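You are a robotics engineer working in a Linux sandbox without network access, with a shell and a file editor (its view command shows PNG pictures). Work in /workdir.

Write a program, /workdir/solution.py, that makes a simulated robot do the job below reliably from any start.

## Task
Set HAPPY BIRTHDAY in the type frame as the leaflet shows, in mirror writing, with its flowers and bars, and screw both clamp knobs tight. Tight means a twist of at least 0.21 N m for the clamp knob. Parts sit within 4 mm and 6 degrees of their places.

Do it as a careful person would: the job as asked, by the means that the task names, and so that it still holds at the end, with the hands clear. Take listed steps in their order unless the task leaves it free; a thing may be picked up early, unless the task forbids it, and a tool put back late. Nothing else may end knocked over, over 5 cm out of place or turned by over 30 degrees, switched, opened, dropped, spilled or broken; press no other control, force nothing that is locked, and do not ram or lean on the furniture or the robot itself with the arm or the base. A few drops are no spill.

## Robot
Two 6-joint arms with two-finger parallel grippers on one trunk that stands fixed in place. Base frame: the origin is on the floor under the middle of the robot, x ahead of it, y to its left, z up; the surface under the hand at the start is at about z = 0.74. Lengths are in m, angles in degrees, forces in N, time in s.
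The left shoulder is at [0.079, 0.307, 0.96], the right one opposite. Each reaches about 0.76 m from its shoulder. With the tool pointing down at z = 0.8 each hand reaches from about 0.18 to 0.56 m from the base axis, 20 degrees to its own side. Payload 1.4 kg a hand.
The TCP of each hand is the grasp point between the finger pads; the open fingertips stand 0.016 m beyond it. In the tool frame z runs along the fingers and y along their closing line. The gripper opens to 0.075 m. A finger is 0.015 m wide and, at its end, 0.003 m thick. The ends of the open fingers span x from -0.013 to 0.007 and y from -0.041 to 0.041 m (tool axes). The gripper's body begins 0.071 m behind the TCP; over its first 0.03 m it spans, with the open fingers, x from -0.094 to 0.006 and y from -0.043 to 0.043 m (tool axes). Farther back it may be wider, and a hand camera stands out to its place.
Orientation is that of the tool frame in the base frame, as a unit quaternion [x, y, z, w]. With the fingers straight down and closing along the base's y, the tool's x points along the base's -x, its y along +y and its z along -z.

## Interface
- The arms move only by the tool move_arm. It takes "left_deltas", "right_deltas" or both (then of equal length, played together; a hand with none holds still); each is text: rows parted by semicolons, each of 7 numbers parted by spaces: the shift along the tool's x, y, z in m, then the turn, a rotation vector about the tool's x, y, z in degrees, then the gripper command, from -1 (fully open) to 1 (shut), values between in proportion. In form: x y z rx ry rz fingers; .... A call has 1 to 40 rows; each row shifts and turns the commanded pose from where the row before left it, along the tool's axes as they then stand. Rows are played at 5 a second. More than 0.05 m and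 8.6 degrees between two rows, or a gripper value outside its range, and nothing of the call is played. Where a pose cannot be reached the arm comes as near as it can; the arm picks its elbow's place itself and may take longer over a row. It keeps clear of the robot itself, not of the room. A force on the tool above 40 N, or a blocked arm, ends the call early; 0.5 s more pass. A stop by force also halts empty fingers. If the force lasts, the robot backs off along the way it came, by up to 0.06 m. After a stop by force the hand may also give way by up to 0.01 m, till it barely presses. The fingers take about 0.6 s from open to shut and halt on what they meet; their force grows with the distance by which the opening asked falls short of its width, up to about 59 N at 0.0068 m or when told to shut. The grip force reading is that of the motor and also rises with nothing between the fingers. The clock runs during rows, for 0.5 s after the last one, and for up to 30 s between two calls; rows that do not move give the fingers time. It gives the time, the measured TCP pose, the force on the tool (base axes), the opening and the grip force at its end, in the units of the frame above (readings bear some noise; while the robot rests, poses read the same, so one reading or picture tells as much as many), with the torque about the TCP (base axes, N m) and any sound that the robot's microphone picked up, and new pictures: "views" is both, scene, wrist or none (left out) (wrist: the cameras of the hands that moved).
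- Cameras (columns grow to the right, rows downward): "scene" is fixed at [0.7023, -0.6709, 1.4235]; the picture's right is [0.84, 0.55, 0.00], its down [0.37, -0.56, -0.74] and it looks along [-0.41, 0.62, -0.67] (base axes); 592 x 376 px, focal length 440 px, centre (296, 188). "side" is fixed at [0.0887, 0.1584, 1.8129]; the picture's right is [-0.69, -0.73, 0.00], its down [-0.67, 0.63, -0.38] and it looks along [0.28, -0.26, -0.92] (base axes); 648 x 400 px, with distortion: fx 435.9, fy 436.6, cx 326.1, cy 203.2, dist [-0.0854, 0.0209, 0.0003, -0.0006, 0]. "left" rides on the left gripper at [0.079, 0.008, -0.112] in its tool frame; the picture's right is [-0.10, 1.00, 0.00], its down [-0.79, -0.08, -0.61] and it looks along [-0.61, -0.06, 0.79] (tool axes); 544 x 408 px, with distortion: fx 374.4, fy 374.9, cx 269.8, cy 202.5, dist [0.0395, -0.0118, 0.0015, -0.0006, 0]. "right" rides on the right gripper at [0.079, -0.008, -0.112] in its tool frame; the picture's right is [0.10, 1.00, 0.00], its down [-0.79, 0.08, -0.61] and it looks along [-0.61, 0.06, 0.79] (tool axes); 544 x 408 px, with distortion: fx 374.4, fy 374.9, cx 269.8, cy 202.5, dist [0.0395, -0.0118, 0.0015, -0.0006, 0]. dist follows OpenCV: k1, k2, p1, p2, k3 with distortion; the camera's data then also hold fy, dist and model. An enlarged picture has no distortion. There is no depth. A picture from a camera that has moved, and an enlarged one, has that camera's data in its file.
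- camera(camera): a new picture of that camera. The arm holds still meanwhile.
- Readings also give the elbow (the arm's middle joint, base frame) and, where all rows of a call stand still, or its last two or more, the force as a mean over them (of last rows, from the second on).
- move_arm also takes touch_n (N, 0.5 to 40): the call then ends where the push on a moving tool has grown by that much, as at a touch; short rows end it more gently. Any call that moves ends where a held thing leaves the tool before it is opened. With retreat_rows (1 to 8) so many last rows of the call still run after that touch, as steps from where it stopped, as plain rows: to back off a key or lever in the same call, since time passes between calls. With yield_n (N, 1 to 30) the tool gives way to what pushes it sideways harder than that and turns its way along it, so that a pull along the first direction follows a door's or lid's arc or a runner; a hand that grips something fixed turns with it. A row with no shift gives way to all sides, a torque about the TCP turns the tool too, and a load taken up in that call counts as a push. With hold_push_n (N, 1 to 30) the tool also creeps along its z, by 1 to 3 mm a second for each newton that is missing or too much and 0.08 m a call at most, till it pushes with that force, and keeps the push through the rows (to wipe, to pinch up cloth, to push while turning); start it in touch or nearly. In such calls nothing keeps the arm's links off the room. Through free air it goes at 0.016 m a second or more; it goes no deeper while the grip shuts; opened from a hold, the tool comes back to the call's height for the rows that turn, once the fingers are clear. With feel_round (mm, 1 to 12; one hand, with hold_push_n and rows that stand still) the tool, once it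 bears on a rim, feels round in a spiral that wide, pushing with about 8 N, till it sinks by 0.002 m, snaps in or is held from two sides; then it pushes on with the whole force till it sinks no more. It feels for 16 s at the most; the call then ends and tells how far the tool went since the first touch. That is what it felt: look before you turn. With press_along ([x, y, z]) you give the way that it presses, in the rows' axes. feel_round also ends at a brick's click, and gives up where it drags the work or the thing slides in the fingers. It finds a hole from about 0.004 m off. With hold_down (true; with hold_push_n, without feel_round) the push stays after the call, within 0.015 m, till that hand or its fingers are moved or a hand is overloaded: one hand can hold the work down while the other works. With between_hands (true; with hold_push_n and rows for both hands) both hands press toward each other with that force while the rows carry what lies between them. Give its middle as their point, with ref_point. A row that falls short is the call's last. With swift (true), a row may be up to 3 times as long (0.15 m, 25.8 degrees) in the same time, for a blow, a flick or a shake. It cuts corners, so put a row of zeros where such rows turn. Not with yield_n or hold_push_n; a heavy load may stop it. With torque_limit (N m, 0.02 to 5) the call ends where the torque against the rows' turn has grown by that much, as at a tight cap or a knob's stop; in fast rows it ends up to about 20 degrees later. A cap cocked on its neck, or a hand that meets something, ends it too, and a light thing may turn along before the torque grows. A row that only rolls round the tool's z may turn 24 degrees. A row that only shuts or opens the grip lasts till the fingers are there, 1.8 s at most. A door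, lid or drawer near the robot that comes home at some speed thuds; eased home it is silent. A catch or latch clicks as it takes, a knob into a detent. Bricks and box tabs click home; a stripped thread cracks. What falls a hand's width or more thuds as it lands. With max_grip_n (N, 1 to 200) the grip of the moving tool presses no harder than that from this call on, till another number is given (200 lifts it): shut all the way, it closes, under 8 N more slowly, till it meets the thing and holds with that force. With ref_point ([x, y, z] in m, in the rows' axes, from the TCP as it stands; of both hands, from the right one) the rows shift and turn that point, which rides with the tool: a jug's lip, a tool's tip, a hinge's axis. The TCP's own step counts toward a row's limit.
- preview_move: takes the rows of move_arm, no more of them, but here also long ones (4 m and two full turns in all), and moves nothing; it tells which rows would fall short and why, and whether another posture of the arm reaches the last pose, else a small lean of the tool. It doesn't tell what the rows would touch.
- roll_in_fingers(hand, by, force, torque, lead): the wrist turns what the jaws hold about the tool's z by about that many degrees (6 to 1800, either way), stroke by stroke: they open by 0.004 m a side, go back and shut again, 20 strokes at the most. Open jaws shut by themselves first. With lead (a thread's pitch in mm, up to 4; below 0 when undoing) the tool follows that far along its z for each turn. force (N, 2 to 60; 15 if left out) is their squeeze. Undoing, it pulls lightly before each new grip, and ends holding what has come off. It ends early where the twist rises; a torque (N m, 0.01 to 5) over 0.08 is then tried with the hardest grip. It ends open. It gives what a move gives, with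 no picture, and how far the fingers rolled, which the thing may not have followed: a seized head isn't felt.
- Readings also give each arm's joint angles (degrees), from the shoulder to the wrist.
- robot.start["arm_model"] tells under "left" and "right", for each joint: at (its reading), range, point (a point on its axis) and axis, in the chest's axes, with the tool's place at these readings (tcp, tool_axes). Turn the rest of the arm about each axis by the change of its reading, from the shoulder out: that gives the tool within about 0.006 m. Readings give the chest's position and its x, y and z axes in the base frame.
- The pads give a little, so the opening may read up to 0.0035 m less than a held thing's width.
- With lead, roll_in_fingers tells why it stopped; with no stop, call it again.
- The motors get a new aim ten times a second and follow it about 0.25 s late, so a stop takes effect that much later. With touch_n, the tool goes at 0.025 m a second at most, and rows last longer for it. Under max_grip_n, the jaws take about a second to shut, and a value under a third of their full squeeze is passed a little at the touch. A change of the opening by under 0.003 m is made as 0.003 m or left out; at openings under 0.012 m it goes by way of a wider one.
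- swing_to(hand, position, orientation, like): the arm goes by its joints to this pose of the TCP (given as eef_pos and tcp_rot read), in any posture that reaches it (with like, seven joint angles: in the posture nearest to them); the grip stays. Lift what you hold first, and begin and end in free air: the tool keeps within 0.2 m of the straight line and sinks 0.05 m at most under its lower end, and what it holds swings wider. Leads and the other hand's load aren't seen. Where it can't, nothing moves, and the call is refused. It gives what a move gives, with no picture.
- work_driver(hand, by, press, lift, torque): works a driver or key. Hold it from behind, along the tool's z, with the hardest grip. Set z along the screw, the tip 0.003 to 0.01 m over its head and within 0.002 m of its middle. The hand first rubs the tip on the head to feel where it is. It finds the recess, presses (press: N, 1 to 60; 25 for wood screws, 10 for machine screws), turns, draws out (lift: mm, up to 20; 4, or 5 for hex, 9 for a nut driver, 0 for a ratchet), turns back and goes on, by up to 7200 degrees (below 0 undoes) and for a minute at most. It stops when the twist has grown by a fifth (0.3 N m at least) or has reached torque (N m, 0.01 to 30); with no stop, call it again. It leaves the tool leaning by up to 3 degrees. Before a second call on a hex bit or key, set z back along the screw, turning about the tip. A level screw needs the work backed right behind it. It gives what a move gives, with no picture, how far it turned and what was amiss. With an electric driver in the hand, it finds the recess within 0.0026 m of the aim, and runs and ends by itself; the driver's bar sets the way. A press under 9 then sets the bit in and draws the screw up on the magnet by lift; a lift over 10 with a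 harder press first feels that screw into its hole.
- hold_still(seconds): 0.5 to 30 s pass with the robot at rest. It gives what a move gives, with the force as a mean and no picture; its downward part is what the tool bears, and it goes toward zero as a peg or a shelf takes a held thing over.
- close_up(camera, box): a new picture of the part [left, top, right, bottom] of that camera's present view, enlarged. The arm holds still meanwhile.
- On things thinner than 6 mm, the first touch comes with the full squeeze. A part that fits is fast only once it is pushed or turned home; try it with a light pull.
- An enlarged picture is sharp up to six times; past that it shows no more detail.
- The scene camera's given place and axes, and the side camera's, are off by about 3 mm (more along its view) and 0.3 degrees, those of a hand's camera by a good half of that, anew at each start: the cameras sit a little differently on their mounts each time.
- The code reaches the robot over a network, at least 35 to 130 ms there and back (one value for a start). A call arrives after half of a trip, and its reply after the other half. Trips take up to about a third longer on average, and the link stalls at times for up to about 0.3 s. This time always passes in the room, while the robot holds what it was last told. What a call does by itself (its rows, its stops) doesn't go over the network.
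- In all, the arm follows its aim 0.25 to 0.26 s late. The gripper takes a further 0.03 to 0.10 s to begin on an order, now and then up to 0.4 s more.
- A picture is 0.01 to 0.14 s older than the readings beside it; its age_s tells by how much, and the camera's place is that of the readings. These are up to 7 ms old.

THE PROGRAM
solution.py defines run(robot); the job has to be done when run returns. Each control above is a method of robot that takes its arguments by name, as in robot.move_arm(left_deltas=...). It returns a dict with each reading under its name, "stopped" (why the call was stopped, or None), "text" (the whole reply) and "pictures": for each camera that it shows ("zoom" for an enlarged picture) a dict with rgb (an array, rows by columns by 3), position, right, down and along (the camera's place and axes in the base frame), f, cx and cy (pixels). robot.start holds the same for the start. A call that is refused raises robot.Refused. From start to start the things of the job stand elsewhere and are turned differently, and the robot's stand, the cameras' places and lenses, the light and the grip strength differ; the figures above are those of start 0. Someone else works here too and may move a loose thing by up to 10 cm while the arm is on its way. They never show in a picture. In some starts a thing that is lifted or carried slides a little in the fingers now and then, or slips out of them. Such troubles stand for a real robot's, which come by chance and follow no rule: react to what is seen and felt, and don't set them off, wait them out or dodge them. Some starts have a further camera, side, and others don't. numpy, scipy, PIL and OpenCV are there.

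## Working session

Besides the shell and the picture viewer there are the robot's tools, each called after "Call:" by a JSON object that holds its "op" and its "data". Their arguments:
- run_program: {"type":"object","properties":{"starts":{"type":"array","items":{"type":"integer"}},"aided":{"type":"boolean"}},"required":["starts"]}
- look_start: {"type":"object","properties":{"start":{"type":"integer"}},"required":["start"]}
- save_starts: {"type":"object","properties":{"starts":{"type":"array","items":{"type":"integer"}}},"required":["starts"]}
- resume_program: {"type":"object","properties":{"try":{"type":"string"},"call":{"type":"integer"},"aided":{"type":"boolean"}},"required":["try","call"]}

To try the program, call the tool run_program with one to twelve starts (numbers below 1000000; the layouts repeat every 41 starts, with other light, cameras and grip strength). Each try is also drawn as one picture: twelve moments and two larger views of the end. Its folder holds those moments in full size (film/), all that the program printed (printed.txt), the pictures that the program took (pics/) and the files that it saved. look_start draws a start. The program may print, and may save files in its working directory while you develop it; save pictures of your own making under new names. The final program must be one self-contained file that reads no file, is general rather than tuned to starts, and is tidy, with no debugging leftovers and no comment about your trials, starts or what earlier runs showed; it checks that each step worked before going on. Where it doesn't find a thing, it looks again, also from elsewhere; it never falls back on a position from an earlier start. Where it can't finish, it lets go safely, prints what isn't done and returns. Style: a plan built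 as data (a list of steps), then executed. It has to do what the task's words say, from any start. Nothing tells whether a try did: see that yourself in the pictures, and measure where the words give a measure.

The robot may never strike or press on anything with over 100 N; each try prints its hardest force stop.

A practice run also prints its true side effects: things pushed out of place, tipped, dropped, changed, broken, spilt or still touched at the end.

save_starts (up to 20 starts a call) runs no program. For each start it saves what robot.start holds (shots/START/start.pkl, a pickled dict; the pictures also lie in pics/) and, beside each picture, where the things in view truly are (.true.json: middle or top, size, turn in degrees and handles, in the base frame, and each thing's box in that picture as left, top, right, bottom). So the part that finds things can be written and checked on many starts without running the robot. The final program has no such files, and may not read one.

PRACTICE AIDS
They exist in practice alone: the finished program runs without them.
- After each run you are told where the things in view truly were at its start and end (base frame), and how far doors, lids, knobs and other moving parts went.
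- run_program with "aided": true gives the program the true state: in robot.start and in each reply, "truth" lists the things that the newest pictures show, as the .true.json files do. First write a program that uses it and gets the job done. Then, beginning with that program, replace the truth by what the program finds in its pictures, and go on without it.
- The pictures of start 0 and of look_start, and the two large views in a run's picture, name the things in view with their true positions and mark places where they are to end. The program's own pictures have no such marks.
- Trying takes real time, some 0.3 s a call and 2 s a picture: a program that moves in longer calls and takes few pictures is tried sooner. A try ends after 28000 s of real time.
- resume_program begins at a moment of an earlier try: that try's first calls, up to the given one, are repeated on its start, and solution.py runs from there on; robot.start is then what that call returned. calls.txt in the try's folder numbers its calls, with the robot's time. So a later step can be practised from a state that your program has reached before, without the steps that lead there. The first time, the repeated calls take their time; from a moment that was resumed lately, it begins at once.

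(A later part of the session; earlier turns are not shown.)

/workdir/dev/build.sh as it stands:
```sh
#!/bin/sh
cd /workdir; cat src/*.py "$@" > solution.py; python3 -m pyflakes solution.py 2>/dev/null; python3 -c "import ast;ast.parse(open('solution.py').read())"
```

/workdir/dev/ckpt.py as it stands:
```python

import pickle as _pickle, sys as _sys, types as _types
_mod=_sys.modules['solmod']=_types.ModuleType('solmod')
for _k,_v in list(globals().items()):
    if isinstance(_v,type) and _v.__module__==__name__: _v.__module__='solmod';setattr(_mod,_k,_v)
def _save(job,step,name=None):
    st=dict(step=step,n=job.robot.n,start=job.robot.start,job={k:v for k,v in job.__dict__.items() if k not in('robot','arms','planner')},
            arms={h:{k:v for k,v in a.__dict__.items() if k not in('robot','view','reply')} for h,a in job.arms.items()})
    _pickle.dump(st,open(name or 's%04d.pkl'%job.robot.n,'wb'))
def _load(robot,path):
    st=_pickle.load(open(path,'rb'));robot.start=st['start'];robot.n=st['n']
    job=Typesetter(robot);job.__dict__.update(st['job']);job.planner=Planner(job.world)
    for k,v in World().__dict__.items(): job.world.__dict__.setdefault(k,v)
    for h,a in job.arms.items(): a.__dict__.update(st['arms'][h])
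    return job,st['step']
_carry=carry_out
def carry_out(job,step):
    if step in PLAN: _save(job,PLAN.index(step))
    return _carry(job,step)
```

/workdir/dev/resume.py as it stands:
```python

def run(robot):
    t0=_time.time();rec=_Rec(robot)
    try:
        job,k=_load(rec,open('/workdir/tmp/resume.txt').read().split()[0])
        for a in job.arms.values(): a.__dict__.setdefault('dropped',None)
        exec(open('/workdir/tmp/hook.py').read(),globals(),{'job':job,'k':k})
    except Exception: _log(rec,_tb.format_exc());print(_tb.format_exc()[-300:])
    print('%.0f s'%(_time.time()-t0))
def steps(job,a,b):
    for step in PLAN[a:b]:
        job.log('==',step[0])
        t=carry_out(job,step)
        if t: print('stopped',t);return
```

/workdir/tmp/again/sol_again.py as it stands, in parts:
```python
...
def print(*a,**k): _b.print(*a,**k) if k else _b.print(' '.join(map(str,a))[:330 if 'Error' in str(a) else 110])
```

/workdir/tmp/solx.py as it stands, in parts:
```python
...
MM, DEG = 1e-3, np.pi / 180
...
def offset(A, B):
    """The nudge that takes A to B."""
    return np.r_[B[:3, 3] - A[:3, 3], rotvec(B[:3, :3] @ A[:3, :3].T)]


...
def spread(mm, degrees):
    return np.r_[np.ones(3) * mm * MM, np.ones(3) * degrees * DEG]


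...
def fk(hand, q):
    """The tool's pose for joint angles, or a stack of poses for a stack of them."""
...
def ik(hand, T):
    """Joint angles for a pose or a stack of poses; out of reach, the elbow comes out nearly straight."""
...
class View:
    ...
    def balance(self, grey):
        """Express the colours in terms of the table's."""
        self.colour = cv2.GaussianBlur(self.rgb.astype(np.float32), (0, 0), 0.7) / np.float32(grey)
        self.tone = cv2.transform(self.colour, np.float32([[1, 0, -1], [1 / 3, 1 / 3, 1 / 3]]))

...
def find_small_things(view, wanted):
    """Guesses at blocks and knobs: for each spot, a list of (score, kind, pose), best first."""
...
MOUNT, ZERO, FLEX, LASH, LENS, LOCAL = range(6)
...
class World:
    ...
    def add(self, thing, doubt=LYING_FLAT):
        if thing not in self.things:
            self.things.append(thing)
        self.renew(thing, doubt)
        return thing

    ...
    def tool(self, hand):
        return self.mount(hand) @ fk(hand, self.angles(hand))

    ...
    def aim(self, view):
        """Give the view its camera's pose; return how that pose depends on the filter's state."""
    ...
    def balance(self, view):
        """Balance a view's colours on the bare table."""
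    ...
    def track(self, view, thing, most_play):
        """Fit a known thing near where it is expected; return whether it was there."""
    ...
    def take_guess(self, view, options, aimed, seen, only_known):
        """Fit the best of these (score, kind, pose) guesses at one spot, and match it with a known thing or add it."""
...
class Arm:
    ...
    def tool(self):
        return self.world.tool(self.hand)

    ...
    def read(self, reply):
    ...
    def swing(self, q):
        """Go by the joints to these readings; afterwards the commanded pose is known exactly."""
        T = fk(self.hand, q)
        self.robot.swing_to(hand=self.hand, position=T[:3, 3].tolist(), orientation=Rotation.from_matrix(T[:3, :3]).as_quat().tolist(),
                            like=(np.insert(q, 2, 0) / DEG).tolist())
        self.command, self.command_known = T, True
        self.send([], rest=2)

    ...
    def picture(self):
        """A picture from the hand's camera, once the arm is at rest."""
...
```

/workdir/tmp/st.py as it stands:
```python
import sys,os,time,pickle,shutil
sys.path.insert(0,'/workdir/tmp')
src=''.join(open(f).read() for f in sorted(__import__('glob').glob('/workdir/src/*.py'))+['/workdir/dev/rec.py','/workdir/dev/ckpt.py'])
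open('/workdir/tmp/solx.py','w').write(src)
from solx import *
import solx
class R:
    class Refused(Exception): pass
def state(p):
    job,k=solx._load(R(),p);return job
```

```bash
cd /workdir; cat > tmp/hook.py <<'EOF'
def probe(job, arm, tag):
    import copy
    w = job.world
    keep = copy.deepcopy((w.cov, w.errors, [t.T for t in w.things], [t.missed for t in w.things])); things = list(w.things)
    view = arm.picture(); w.aim(view); w.balance(view); T0 = view.T
    i = w.slots[arm.hand].reshape(6, 6)[LOCAL]; w.cov[i, i] += (2 * DEG) ** 2
    seen = set()
    for o in find_small_things(view, lambda p: True): w.take_guess(view, o, T0, seen, True)
    for t in w.things:
        if t not in seen and w.track(view, t, 25 * MM): seen.add(t)
    job.log(tag, len(seen), 'q', (arm.q / DEG).round(1), 'cmd', (ik(arm.hand, arm.command) / DEG).round(1)[1:4], 'cam', (offset(T0, view.T) / spread(1, 1)).round(1), arm.reply['left_contact_force'])
    w.cov, w.errors = keep[:2]
    for t, T, m in zip(things, *keep[2:]): t.T, t.missed = T, m
globals()['probe'] = probe
def more(job):
    r = job.robot.hold_still(seconds=0.5)
    for a in job.arms.values(): a.read(r)
    arm = job.arms['left']; arm.opening = 0.036; arm.command_known = False
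    probe(job, arm, 'first')
    arm.read(job.robot.hold_still(seconds=3))
    probe(job, arm, 'later')
    q0 = arm.q.copy()
    for e in (45, 38, 34, 31, 28, 25, 22, 25, 28, 31, 34, 38):
        q = q0 + (e * DEG - q0[2]) * np.array([0, -0.6, 1, -0.5, 0, 0])
        arm.swing(q)
        probe(job, arm, e)
more(job)
EOF
echo /workdir/runs/031_start12/s0247.pkl > tmp/resume.txt; sh dev/build.sh dev/rec.py dev/ckpt.py dev/drop.py dev/resume.py
```

```text
(no output)
```

Call:
{"op": "resume_program", "data": {"try": "031_start12", "call": 251}}

```text
start 12: the program ran to its end; ended at 453 s after 40 calls; force stops 0; side effects: none; picture: runs/037_start12/film.png
truly, at the start (base frame, m): flower type block middle [0.298, -0.29, 0.752], turned 49.0 degrees; letter h type block middle [0.505, -0.138, 0.752], turned -65.0 degrees; letter a type block middle [0.709, 0.298, 0.752], turned 61.0 degrees; letter p type block middle [0.567, 0.089, 0.752], turned -60.0 degrees; letter p type block middle [0.239, 0.059, 0.752], turned -114.0 degrees; letter y type block middle [0.511, 0.213, 0.752], turned -121.0 degrees; flower type block middle [0.271, 0.005, 0.752], turned -162.0 degrees; letter b type block middle [0.338, 0.471, 0.752], turned -43.0 degrees; letter i type block middle [0.286, -0.058, 0.752], turned -177.0 degrees; letter r type block middle [0.316, 0.238, 0.752], turned -75.0 degrees; letter t type block middle [0.286, -0.202, 0.752], turned 109.0 degrees; letter h type block middle [0.478, 0.28, 0.752], turned 126.0 degrees; letter d type block middle [0.565, -0.022, 0.752], turned 135.0 degrees; letter a type block middle [0.433, 0.439, 0.752], turned -45.0 degrees; letter y type block middle [0.395, 0.187, 0.752], turned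 84.0 degrees; spacing bar middle [0.564, 0.213, 0.747], turned -88.0 degrees
truly, at the end (base frame, m): flower type block middle [0.458, 0.116, 0.758], turned 91.0 degrees; letter h type block middle [0.505, -0.138, 0.752], turned -65.0 degrees; letter a type block middle [0.559, 0.357, 0.752], turned 151.0 degrees; letter p type block middle [0.458, 0.07, 0.758], turned -90.0 degrees; letter p type block middle [0.458, 0.051, 0.758], turned -90.0 degrees; letter y type block middle [0.511, 0.213, 0.752], turned -121.0 degrees; flower type block middle [0.458, -0.018, 0.758], turned -90.0 degrees; letter b type block middle [0.338, 0.471, 0.752], turned -43.0 degrees; letter i type block middle [0.286, -0.058, 0.752], turned -177.0 degrees; letter r type block middle [0.316, 0.238, 0.752], turned -75.0 degrees; letter t type block middle [0.286, -0.202, 0.752], turned 109.0 degrees; letter h type block middle [0.458, 0.006, 0.758], turned 90.0 degrees; letter d type block middle [0.565, -0.022, 0.752], turned 135.0 degrees; letter a type block middle [0.458, 0.029, 0.758], turned -90.0 degrees; letter y type block middle [0.458, 0.091, 0.758], turned -90.0 degrees; spacing bar middle [0.564, 0.213, 0.747], turned -88.0 degrees
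29 s
```

```bash
cd /workdir; cut -c1-220 runs/037_start12/out.txt | head -30
```

```text
 249   423 first 3 q [ 5.7 73.  29.7 81.5 91.  95.2] cmd [ -3.9 108.4  80.1] cam [-4.3  1.7 -0.3 -0.5  0.9 -0.1] [1.4, 0.7, 0.5]
 251   427 later 3 q [ 5.7 73.  29.8 81.5 91.  95.2] cmd [ -3.9 108.4  80.1] cam [-4.4  1.9 -0.6 -0.5  0.9 -0.1] [0.2, 0.7, 1.7]
 254   430 45 4 q [ 5.7 63.7 46.1 73.6 91.1 95.2] cmd [63.9 45.  73.9] cam [-4.5  0.3 -3.7  0.   0.9  0. ] [-4.4, 1.0, 0.0]
 257   432 38 4 q [ 5.6 66.5 38.3 76.7 91.  95.2] cmd [68.1 38.  77.4] cam [-2.5  0.5  0.3 -0.2  0.1 -0. ] [-2.9, 1.2, 0.3]
 260   434 34 4 q [ 5.7 68.8 35.  78.4 91.  95.2] cmd [70.5 34.  79.4] cam [-3.6  0.7  0.  -0.2  0.2  0. ] [-4.6, -0.5, 1.2]
 263   436 31 3 q [ 5.7 72.2 29.9 81.4 91.  95.2] cmd [72.3 31.  80.9] cam [-3.9  1.6 -0.4 -0.5  0.9 -0.1] [1.3, 0.6, 0.6]
 266   438 28 3 q [ 5.6 73.  28.4 82.1 91.  95.2] cmd [74.1 28.  82.4] cam [-4.3  1.9 -0.9 -0.6  1.1 -0.1] [2.4, -1.1, 1.4]
 269   440 25 3 q [ 5.7 74.4 26.3 83.3 91.  95.2] cmd [75.9 25.  83.9] cam [-4.9  2.8 -1.3 -0.8  1.6 -0.1] [1.0, -0.1, 0.9]
 272   442 22 2 q [ 5.6 79.9 19.9 86.5 91.  95.2] cmd [77.7 22.  85.4] cam [-6.  -3.5 -0.7  1.4  2.  -0. ] [4.4, 0.0, -0.2]
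 275   445 25 3 q [ 5.7 77.1 25.4 83.7 91.  95.2] cmd [75.9 25.  83.9] cam [-7.5  3.7 -1.3 -1.4  2.7 -0.3] [-1.4, 0.4, -1.2]
 278   447 28 3 q [ 5.6 75.5 27.4 82.8 91.  95.2] cmd [74.1 28.  82.4] cam [-6.3  3.1 -0.6 -1.2  1.9 -0.2] [-1.7, -0.8, -1.2]
 281   449 31 3 q [ 5.7 72.5 32.2 80.1 91.  95.2] cmd [72.3 31.  80.9] cam [-4.9  1.4  0.1 -0.6  0.8 -0.1] [-3.5, -0.3, -1.0]
 284   451 34 3 q [ 5.7 71.  35.2 78.7 91.  95.2] cmd [70.5 34.  79.4] cam [-4.   0.6  0.2 -0.4  0.5 -0.1] [0.2, -0.4, -0.7]
 287   453 38 3 q [ 5.6 69.8 37.6 77.5 91.  95.2] cmd [68.1 38.  77.4] cam [-2.7  0.1 -0.1 -0.2  0.3 -0.1] [6.8, -1.2, -1.3]
```

```bash
cd /workdir; python - <<'EOF'
s=open('tmp/hook.py').read()
s=s[:s.index('def more(job)')]+'''
def more(job):
    r = job.robot.hold_still(seconds=0.5)
    for a in job.arms.values(): a.read(r)
    arm = job.arms['left']; arm.opening = 0.036; arm.command_known = False
    arm.swing(arm.q + 12 * DEG * np.array([0, -0.7, 1, -0.4, 0, 0]))
    for q in ([5.7, 50, 70, 65, 91, 95], [5.7, 50, 70, 75, 91, 95], [5.7, 50, 70, 80, 91, 95], [5.7, 50, 70, 84, 91, 95], [5.7, 50, 70, 87, 91, 95], [5.7, 50, 70, 80, 91, 95],
              [-5, 62, 45, 60, 91, 0], [-5, 69, 36, 62, 91, 0], [-5, 72, 31, 64, 91, 0], [-5, 75, 27, 65, 91, 0], [-5, 77, 24, 66, 91, 0], [-5, 72, 31, 64, 91, 0], [-5, 69, 36, 62, 91, 0], [-5, 62, 45, 60, 91, 0]):
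        arm.swing(np.array(q) * DEG)
        probe(job, arm, 'z %.3f' % arm.tool[2, 3])
more(job)
'''
open('tmp/hook.py','w').write(s)
EOF
cd tmp; python - <<'EOF'
from st import *
for q in ([5.7, 50, 70, 65, 91, 95],[5.7, 50, 70, 87, 91, 95],[-5, 62, 45, 60, 91, 0],[-5, 77, 24, 66, 91, 0]): print(fk('left',np.array(q)*DEG)[:3,3])
EOF
```

```text
[0.501 0.215 0.819]
[0.413 0.224 0.843]
[0.574 0.348 0.826]
[0.598 0.35  0.788]
```

```bash
cd /workdir; ls; wc -l src/*.py; ls runs | tail -5; cat tmp/hook.py; cat tmp/resume.txt
```

```text
dev
pics
runs
shots
solution.py
src
start0
tmp
   184 src/a_geo.py
   207 src/b_shapes.py
   412 src/c_vision.py
   393 src/d_world.py
   271 src/e_arm.py
   428 src/f_plan.py
   627 src/g_job.py
  2522 total
033_start10
034_start17
035_start17
036_start17
037_start12
def probe(job, arm, tag):
    import copy
    w = job.world
    keep = copy.deepcopy((w.cov, w.errors, [t.T for t in w.things], [t.missed for t in w.things])); things = list(w.things)
    view = arm.picture(); w.aim(view); w.balance(view); T0 = view.T
    i = w.slots[arm.hand].reshape(6, 6)[LOCAL]; w.cov[i, i] += (2 * DEG) ** 2
    seen = set()
    for o in find_small_things(view, lambda p: True): w.take_guess(view, o, T0, seen, True)
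    for t in w.things:
        if t not in seen and w.track(view, t, 25 * MM): seen.add(t)
    job.log(tag, len(seen), 'q', (arm.q / DEG).round(1), 'cmd', (ik(arm.hand, arm.command) / DEG).round(1)[1:4], 'cam', (offset(T0, view.T) / spread(1, 1)).round(1), arm.reply['left_contact_force'])
    w.cov, w.errors = keep[:2]
    for t, T, m in zip(things, *keep[2:]): t.T, t.missed = T, m
globals()['probe'] = probe

def more(job):
    r = job.robot.hold_still(seconds=0.5)
    for a in job.arms.values(): a.read(r)
    arm = job.arms['left']; arm.opening = 0.036; arm.command_known = False
    arm.swing(arm.q + 12 * DEG * np.array([0, -0.7, 1, -0.4, 0, 0]))
    for q in ([5.7, 50, 70, 65, 91, 95], [5.7, 50, 70, 75, 91, 95], [5.7, 50, 70, 80, 91, 95], [5.7, 50, 70, 84, 91, 95], [5.7, 50, 70, 87, 91, 95], [5.7, 50, 70, 80, 91, 95],
              [-5, 62, 45, 60, 91, 0], [-5, 69, 36, 62, 91, 0], [-5, 72, 31, 64, 91, 0], [-5, 75, 27, 65, 91, 0], [-5, 77, 24, 66, 91, 0], [-5, 72, 31, 64, 91, 0], [-5, 69, 36, 62, 91, 0], [-5, 62, 45, 60, 91, 0]):
        arm.swing(np.array(q) * DEG)
        probe(job, arm, 'z %.3f' % arm.tool[2, 3])
more(job)
/workdir/runs/031_start12/s0247.pkl
```

```bash
cd /workdir; cat src/a_geo.py src/e_arm.py
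```

```text
"""Set HAPPY BIRTHDAY in the type frame as the leaflet shows and screw both clamp knobs tight.

The job is a list of steps (PLAN, at the end of the file). Every picture feeds one filter that
holds the places of the things and the errors of the arms; every move is aimed through it.
"""
import itertools
from collections import Counter
from contextlib import suppress
from dataclasses import dataclass

import cv2
import numpy as np
from scipy.spatial import ConvexHull, KDTree
from scipy.spatial.transform import Rotation

MM, DEG = 1e-3, np.pi / 180
X, Y, Z = np.eye(3)
TABLE = 0.74
WORK_AREA = np.array([[0.12, -0.65], [0.88, 0.70]])


# ---------------------------------------------------------------- poses

def unit(v):
    return v / np.linalg.norm(v, axis=-1, keepdims=True)


def rot(v):
    return cv2.Rodrigues(np.array(v, float))[0]


def rotvec(R):
    return Rotation.from_matrix(R).as_rotvec()


def skew(v):
    return np.array([[0, -v[2], v[1]], [v[2], 0, -v[0]], [-v[1], v[0], 0]])


def pose(R, p=(0, 0, 0)):
    T = np.eye(4)
    T[:3, :3], T[:3, 3] = R, p
    return T


def shift(p):
    return pose(np.eye(3), p)


def turn(v, about=np.zeros(3)):
    R = rot(v)
    return pose(R, about - R @ about)


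def flat(x, y, yaw, z=TABLE):
    return pose(rot(yaw * Z), (x, y, z))


def inv(T):
    return pose(T[:3, :3].T, -T[:3, :3].T @ T[:3, 3])


def apply(T, points):
    return points @ T[:3, :3].T + T[:3, 3]


def nudge(T, d):
    """T shifted by d[:3] and turned by d[3:] about its own origin, in base axes."""
    return pose(rot(d[3:]) @ T[:3, :3], T[:3, 3] + d[:3])


def offset(A, B):
    """The nudge that takes A to B."""
    return np.r_[B[:3, 3] - A[:3, 3], rotvec(B[:3, :3] @ A[:3, :3].T)]


def carry(d):
    """Matrix that takes a nudge over to a point d further on the same body."""
    A = np.eye(6)
    A[:3, 3:] = -skew(d)
    return A


def heading(T):
    return np.arctan2(T[1, 0] - T[0, 1], T[0, 0] + T[1, 1])


def spread(mm, degrees):
    return np.r_[np.ones(3) * mm * MM, np.ones(3) * degrees * DEG]


def grid(*axes):
    return np.stack(np.meshgrid(*axes, indexing='ij'), -1).reshape(-1, len(axes))


# ---------------------------------------------------------------- kinematics

SIDE = {'left': 1, 'right': -1}
LOW = np.array([-148, -88, 2, -88, 2, -118]) * DEG
HIGH = np.array([173, 118, 175, 88, 178, 118]) * DEG
UPPER_ARM, FOREARM, BEND = 0.264, np.hypot(0.245, 0.06), np.arctan2(0.06, 0.245)


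def shoulder(hand):
    return np.array([0.06, 0.3 * SIDE[hand], 0.96])


def remoteness(points):
    """How far these points lie from the nearer shoulder, seen from above."""
    return np.min([np.linalg.norm((points - shoulder(hand))[..., :2], axis=-1) for hand in SIDE], 0)


def chain(hand, q):
    """The tool's pose, and a point on each joint and its axis."""
    s = SIDE[hand]
    points = shoulder(hand) + [[0, 0, 0], [.02, 0, 0], [.02, 0, .264], [-.04, 0, .509], [-.04, 0, .583], [-.04, 0, .583]]
    axes = np.array([-s * Z, Y, Y, Y, -s * X, Y])
    tool = pose(np.array([X, s * Z, -s * Y]).T, points[5] + [0.044, -0.1663 * s, 0])
    M = np.eye(4)
    for j in range(6):
        step = turn(axes[j] * q[j], points[j])
        points[j], axes[j] = apply(M, points[j]), M[:3, :3] @ axes[j]
        M = M @ step
    return M @ tool, points, axes


def fk(hand, q):
    """The tool's pose for joint angles, or a stack of poses for a stack of them."""
    s, (azimuth, lift, elbow, wrist, swivel, roll) = SIDE[hand], np.moveaxis(q, -1, 0)[..., None]
    out, pitch = np.cos(azimuth) * X - s * np.sin(azimuth) * Y, lift + elbow + wrist

    def ray(angle):
        return np.sin(angle) * out + np.cos(angle) * Z

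    z, zero = np.sin(swivel) * ray(pitch) - s * np.cos(swivel) * np.cross(Z, out), ray(pitch + np.pi / 2)
    x = np.cos(roll) * zero - s * np.sin(roll) * np.cross(z, zero)
    p = shoulder(hand) + 0.02 * out + UPPER_ARM * ray(lift) + FOREARM * ray(lift + elbow - BEND) + 0.074 * ray(pitch) + 0.044 * x + 0.1663 * z
    T = np.zeros(z.shape[:-1] + (4, 4))
    T[..., :3, :], T[..., 3, 3] = np.stack([x, np.cross(z, x), z, p], -1), 1
    return T


def jacobian(hand, q):
    T, points, axes = chain(hand, q)
    return np.vstack([np.cross(axes, T[:3, 3] - points).T, axes.T])


def ik(hand, T):
    """Joint angles for a pose or a stack of poses; out of reach, the elbow comes out nearly straight."""
    s, x, z = SIDE[hand], T[..., :3, 0], T[..., :3, 2]
    wrist = T[..., :3, 3] - 0.044 * x - 0.1663 * z - shoulder(hand)
    azimuth = np.arctan2(wrist[..., 1], wrist[..., 0])
    out = np.stack([np.cos(azimuth), np.sin(azimuth), 0 * azimuth], -1)
    pitch = np.arctan2((z * out).sum(-1), z[..., 2]) % (2 * np.pi)
    swivel = np.arccos(np.clip(-s * np.cross(out, z)[..., 2], -1, 1))
    r = (wrist * out).sum(-1) - 0.02 - 0.074 * np.sin(pitch)
    h = wrist[..., 2] - 0.074 * np.cos(pitch)
    elbow = np.arccos(np.clip((r * r + h * h - UPPER_ARM ** 2 - FOREARM ** 2) / (2 * UPPER_ARM * FOREARM), -1, np.cos(8 * DEG)))
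    lift = np.arctan2(r, h) - np.arctan2(FOREARM * np.sin(elbow), UPPER_ARM + FOREARM * np.cos(elbow))
    zero = np.cos(pitch)[..., None] * out - np.sin(pitch)[..., None] * Z
    roll = -s * np.arctan2((np.cross(zero, x) * z).sum(-1), (zero * x).sum(-1))
    return np.stack([-s * azimuth, lift, elbow + BEND, pitch - lift - elbow - BEND, swivel, roll], -1)


def strain(q):
    """A cost that grows toward the joint limits and a straight elbow; infinite past them."""
    limit = np.minimum(q - LOW, HIGH - q).min(-1) / DEG
    elbow = (q[..., 2] - BEND) / DEG
    cost = (np.maximum(0, 14 - limit) / 7) ** 2 + (np.maximum(0, 65 - elbow) / 20) ** 2
    return np.where((limit > 5) & (elbow > 16), cost, np.inf)


def weight_torques(hand, q, load):
    T, points, axes = chain(hand, q)
    centres = np.vstack([(points[1:4] + points[2:5]) / 2, apply(T, np.array([[-.044, 0, -.13], [-.03, 0, -.085], [0, 0, .02]]))])
    weights = np.array([11.8, 9.8, 4.4, 3.4, 5.9, load])
    return np.array([np.cross(Z, weights[max(j - 1, 0):] @ (centres[max(j - 1, 0):] - points[j])) @ axes[j] for j in range(6)])


def downward(p, yaw=0.0, lean=0.0):
    """A tool pose with the fingers down, turned by yaw, its tips swung away from its camera by lean."""
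    return pose(rot(yaw * Z) @ rot(-lean * Y) @ np.diag([-1.0, 1, -1]), p)


# ---------------------------------------------------------------- moving an arm

FULL_OPENING = 0.075
# A joint that moves one way stays behind its aim by  way * (a + b |torque|) + c own weight's torque + d + e load's torque.
FRICTION = np.array([[.27, 0, 0, 0, 0], [.4, .1, -.03, 0, -.7], [.45, .06, 0, 0, -.7]] + [[.58, .13, 0, 0, -5]] * 3) * DEG
FRICTION_DOUBT = np.array([[.1, 0, 0, .03, 0], [.2, .04, .06, .1, .4], [.2, .05, .06, .1, .4]] + [[.2, .1, .15, .08, 3]] * 3) * DEG
SCATTER = np.array([0.12, 0.25, 0.28, 0.14, 0.14, 0.14]) * DEG
JOINT_SETS = np.array(list(itertools.product((False, True), repeat=6)))


class Trouble(Exception):
    """A step did not go as it should."""


def eased(n):
    """n rising shares of a way, slow at both ends."""
    pace = np.minimum(1, np.minimum(np.arange(n) + 1, n - np.arange(n) - 0.4) / 2.5)
    return np.cumsum(pace) / pace.sum()


class Arm:
    """One arm. Poses given to it are true poses; it makes up for the joints' errors, play and friction."""

    def __init__(self, robot, world, hand):
        self.robot, self.world, self.hand = robot, world, hand
        self.friction = FRICTION.copy()
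        self.friction_cov = np.array([np.diag(d ** 2) for d in FRICTION_DOUBT])
        self.opening, self.view = FULL_OPENING, None
        self.grasp = self.first_grasp = self.held_width = self.dropped = None
        self.grasp_share, self.command_known = 0.0, False
        self.q, self.lash = None, np.zeros(6)
        self.read(robot.start)
        self.command = fk(hand, self.q)

    @property
    def tool(self):
        return self.world.tool(self.hand)

    @property
    def held(self):
        return self.world.held[self.hand]

    def read(self, reply):
        q = np.array(reply[self.hand + '_joint angles'])[[0, 1, 3, 4, 5, 6]] * DEG
        J = jacobian(self.hand, q)[:3]
        miss = reply[self.hand + '_eef_pos'] - fk(self.hand, q)[:3, 3]
        q = q + J.T @ np.linalg.solve(J @ J.T + 0.02 * np.eye(3), miss)
        if self.q is not None:
            self.lash = np.clip(self.lash + (q - self.q) / PLAY, -1, 1)
        self.q, self.width, self.reply = q, reply[self.hand + '_grip_width'], reply
        self.world.note_joints(self.hand, q, self.lash)

    def drag_terms(self, q, way):
        own, whole = [weight_torques(self.hand, q, load) for load in (0, self.world.load(self.hand))]
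        return np.c_[way, way * abs(whole), own, np.ones(6), whole - own]

    def learn_friction(self, way):
        behind, all_terms = ik(self.hand, self.command) - self.q, self.drag_terms(self.q, way)
        if abs(way * (behind - (all_terms * self.friction).sum(1))).max() > 2 * DEG:
            self.command_known = False
        for j, terms in enumerate(all_terms if self.command_known else ()):
            self.friction_cov[j, 3, 3] += (0.15 * SCATTER[j]) ** 2
            miss, gain = behind[j] - terms @ self.friction[j], self.friction_cov[j] @ terms
            if way[j]:
                doubt = terms @ gain + SCATTER[j] ** 2 + miss ** 2 / 4
                self.friction[j] += gain * miss / doubt
                self.friction_cov[j] -= np.outer(gain, gain) / doubt

    def learn_drift(self, way):
        """With the elbow nearly straight, a millimetre's error in the commanded pose is a degree of the elbow: take it out."""
        aim = ik(self.hand, self.command)
        if way[2] and self.q[2] < BEND + 35 * DEG:
            miss = aim[2] - self.q[2] - (self.drag_terms(self.q, way) * self.friction)[2].sum()
            self.command = fk(self.hand, aim - 0.7 * miss * np.array([0, -0.5, 1, -0.5, 0, 0]))

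    def send(self, poses, rest=0, **options):
        """Play commanded poses as rows, then rest rows; a row that falls short is the last."""
        rows, fingers, before = [], 1 - 2 * self.opening / FULL_OPENING, self.command
        for T in poses:
            step = inv(before) @ T
            spin = rotvec(step[:3, :3])
            n = int(max(np.linalg.norm(step[:3, 3]) / 0.048, np.linalg.norm(spin) / (8.4 * DEG))) + 1
            rows += [[*(step[:3, 3] @ rot(spin * k / n) / n), *(spin / n / DEG), fingers] for k in range(n)]
            before = T
        rows += [[0, 0, 0, 0, 0, 0, fingers]] * rest
        self.command = before
        for k in range(0, len(rows), 40):
            text = ';'.join(' '.join(f'{v:.7f}' for v in row) for row in rows[k:k + 40])
            self.read(self.robot.move_arm(**{self.hand + '_deltas': text}, **options))
            if self.reply['stopped'] or 'out of reach' in self.reply['text']:
                self.command, self.command_known = fk(self.hand, self.q), False
                break
        reason = self.reply['stopped']
        if self.held and (self.width < self.held_width / 2 or 'left the tool' in (reason or '')):
            self.dropped, self.world.held[self.hand] = self.held.kind, None
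            raise Trouble(f'the {self.dropped} slipped from the fingers')
        if reason:
            raise Trouble(f'the {self.hand} arm was {reason}')

    def swing(self, q):
        """Go by the joints to these readings; afterwards the commanded pose is known exactly."""
        T = fk(self.hand, q)
        self.robot.swing_to(hand=self.hand, position=T[:3, 3].tolist(), orientation=Rotation.from_matrix(T[:3, :3]).as_quat().tolist(),
                            like=(np.insert(q, 2, 0) / DEG).tolist())
        self.command, self.command_known = T, True
        self.send([], rest=2)

    def follow(self, path, rest=2, touching=False, **options):
        """Lead the true joint angles through path, aiming ahead of each joint by its friction."""
        before, q, way, ways, aims = self.world.angles(self.hand), self.q, np.zeros(6), [], []
        start, roam = self.q, abs(np.array(path) - before).max(0)
        for angles in path:
            way = np.where((abs(angles - before) > 0.004 * DEG) & (roam > 0.06 * DEG), np.sign(angles - before), way)
            lash = np.where(way == 0, self.lash, way)
            q = angles - self.world.bends(self.hand, q + angles - before, lash)
            if not aims:
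                aims.append(start + (self.drag_terms(start, 0.8 * way) * self.friction).sum(1))
            aims.append(q + (self.drag_terms(q, way) * self.friction).sum(1))
            ways.append(way)
            before = angles
        lowest = np.maximum(LOW + DEG, [-9, -9, BEND + 8 * DEG, -9, -9, -9])
        self.send([fk(self.hand, np.clip(aim, lowest, HIGH - DEG)) for aim in aims], rest, **options)
        last = np.vstack([start, *path])[-4:]
        sure = (way * (self.q - start) > 0.3 * DEG) & (np.array(ways[-3:]) == way).all(0)
        self.lash = np.where(abs(last[-1] - last[0]) > 0.5 * DEG, way, self.lash) if len(path) > 3 else self.lash
        self.world.joints[self.hand] = self.q, self.lash
        if not touching:
            moved = np.sign(self.q - start) * (abs(self.q - start) > 0.3 * DEG)
            self.learn_drift(moved if len(path) < 3 else way * sure)
            self.learn_friction(way * sure)

    def glide(self, *goals, pace=10 * MM, **options):
        """Move the tool along straight lines through these poses."""
        T, path = self.tool, []
        for goal in goals:
            d = offset(T, goal)
            n = int(max(np.linalg.norm(d[:3]) / pace, np.linalg.norm(d[3:]) / (0.35 * DEG * pace / MM))) + 2
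            path += [self.world.angles_for(self.hand, nudge(T, d * share)) for share in eased(n)]
            T = goal
        self.follow(path, **options)

    def settle(self, goal, tolerance, point):
        """Trim the pose until the tool's point is within tolerance (a nudge) of where goal has it.

        Each joint that is moved brings its own scatter, so only the most useful ones are; one that sticks is urged harder.
        """
        urge = np.zeros(6)
        for attempt in itertools.count():
            self.resync()
            T, angles = self.tool, self.world.angles(self.hand)
            miss = offset(T @ shift(point), goal @ shift(point)) / tolerance
            J = carry(T[:3, :3] @ point) @ jacobian(self.hand, angles) / tolerance[:, None]
            choices = []
            for used in JOINT_SETS:
                A = J * used
                step = np.linalg.solve(A.T @ A + np.eye(6) / (8 * DEG) ** 2, A.T @ miss)
                choices.append((((miss - A @ step) ** 2).sum() + 0.5 * ((A * SCATTER) ** 2).sum(), step))
            step = min(choices, key=lambda choice: choice[0])[1]
            if abs(miss).max() < (1 if attempt < 4 else 2) or attempt == 7 or not step.any():
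                return abs(miss).max()
            urge *= urge * step > 0
            self.follow([angles + (step + urge) * share for share in ((0.6, 1) if abs(step).max() > DEG else (1,))], rest=1)
            stuck = (self.world.angles(self.hand) - angles) * step < 0.3 * step ** 2
            urge = stuck * np.clip(urge + 0.7 * step, -0.8 * DEG, 0.8 * DEG)

    def bulk(self):
        """Points on the hand and on what it holds, in the tool's frame."""
        points = hand_points(self.opening, self.width)
        return np.vstack([points, apply(self.grasp, self.held.shape.corners)]) if self.held else points

    def route(self, q0, q1):
        """Joint angles from q0 to q1 that arch over the things on the table; None if something is in the way."""
        mount, zero, points = self.world.mount(self.hand), self.world.errors[self.hand][ZERO], self.bulk()

        def gap(q):
            return min(self.world.easel.gap(apply(mount @ fk(self.hand, q), points)).min(), stand_gap(fk(self.hand, q - zero)))

        poses = mount @ fk(self.hand, np.linspace(q0, q1, 9))
        length = max(max(np.linalg.norm(d[:3]) / 0.045, np.linalg.norm(d[3:]) / (8 * DEG)) for d in map(offset, poses, poses[1:]))
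        low, high = [apply(T, points)[:, 2].min() for T in (poses[0], poses[-1])]
        margin = min(0.014, gap(q0) - 0.004, gap(q1) - 0.004)
        path = []
        for share in eased(int(8 * length) + 4):
            T, height = mount @ fk(self.hand, q0 + (q1 - q0) * share), low + (high - low) * share
            arch = min(1, 8 * length * min(share, 1 - share)) * max(0, self.world.cruise + 12 * MM - height)
            for lift in height + np.array([arch, 0]) - apply(T, points)[:, 2].min():
                lifted = shift(lift * Z) @ T
                q = self.world.angles_for(self.hand, lifted if lift > 0 or np.isfinite(self.world.strain(self.hand, lifted)) else T)
                if gap(q) > margin:
                    path.append(q)
                    break
            else:
                return None
        return path

    def rise(self):
        """Lift the hand till it is above everything on the table."""
        goal = self.above(self.tool)
        if (goal - self.tool)[2, 3] > 6 * MM:
            self.glide(goal, rest=1)
        self.resync()

    def resync(self):
        """In free air, make the commanded pose known again."""
        if not self.command_known and stand_gap(self.command) > 0.02:
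            with suppress(self.robot.Refused):
                self.swing(self.q + (self.drag_terms(self.q, np.zeros(6)) * self.friction).sum(1))

    def travel(self, goal):
        """Go through free air to a pose above the things, if need be drawing the hand in on the way."""
        self.rise()
        hand, base = self.hand, shoulder(self.hand) * [1, 1, 0]
        q0, q1 = self.world.angles(hand), self.world.angles_for(hand, goal)
        azimuth = -SIDE[hand] * np.clip((q0[0] + q1[0]) / 2, -40 * DEG, 50 * DEG)
        middles = [np.r_[ik(hand, downward(base + rot(azimuth * Z) @ p, azimuth))[:5], (q0[5] + q1[5]) / 2] for p in ([.36, 0, .86], [.32, 0, 1])]
        drawn = [[self.world.angles_for(hand, shift(d * unit((base - T[:3, 3]) * [1, 1, 0])) @ T) for T in (self.tool, goal)] for d in (0.08, 0.16)]
        detours = [[]] + [[q] for q in [*middles, *drawn[0], *drawn[1]]] + [[a, q, b] for (a, b), q in itertools.product(drawn, middles)]
        for vias in detours:
            poses = [self.world.mount(hand) @ fk(hand, q) for q in vias]
            if all(np.isfinite(self.world.strain(hand, T)) and self.world.easel.gap(apply(T, self.bulk())).min() > 0.012 for T in poses):
                legs = [self.route(a, b) for a, b in zip([q0, *vias], [*vias, q1])]
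                if None not in legs:
                    self.follow(sum(legs, []))
                    if np.linalg.norm(offset(self.tool, goal)[:3]) < 0.03:
                        return self.resync()
                    break
        raise Trouble(f'no free way for the {hand} arm')

    def home(self):
        s = SIDE[self.hand]
        return downward([0.21, 0.45 * s, 0.98], 45 * DEG * s)

    @property
    def parked(self):
        return np.linalg.norm(offset(self.tool, self.home())[:3]) < 0.04

    def park(self):
        if not self.parked:
            self.travel(self.home())

    def above(self, T):
        """T, raised till the hand and its load are over everything on the table."""
        return raised(T, max(0, self.world.cruise - apply(T, self.bulk())[:, 2].min()))

    def picture(self):
        """A picture from the hand's camera, once the arm is at rest."""
        for _ in range(3):
            picture = self.robot.camera(camera=self.hand)['pictures'][self.hand]
            if (abs(offset(fk(self.hand, self.q) @ HAND_CAMERA[self.hand], camera_pose(picture))) < spread(1.3, 0.25)).all():
                break
            self.send([], rest=2)
        return View(picture, self.hand)

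    def blind_view(self):
        """What the camera could see past the shut fingers, for planning a look."""
        view = View(self.robot.start['pictures'][self.hand], self.hand)
        view.T = HAND_CAMERA[self.hand]
        view.cover(np.vstack([FINGER, FINGER * [1, -1, 1]]))
        view.cover(prism(rectangle(0.096, 0.14, (-0.042, 0)), -0.09, -0.056))
        return view

    def take(self, thing, grasp):
        self.world.held[self.hand], self.grasp, self.first_grasp, self.grasp_share, self.held_width = thing, grasp, grasp, 0.0, self.width

    def fingers(self, opening, **options):
        self.opening = float(np.clip(opening, 0, FULL_OPENING))
        if opening:
            self.world.held[self.hand] = None
        self.send([], rest=1, **options)
```

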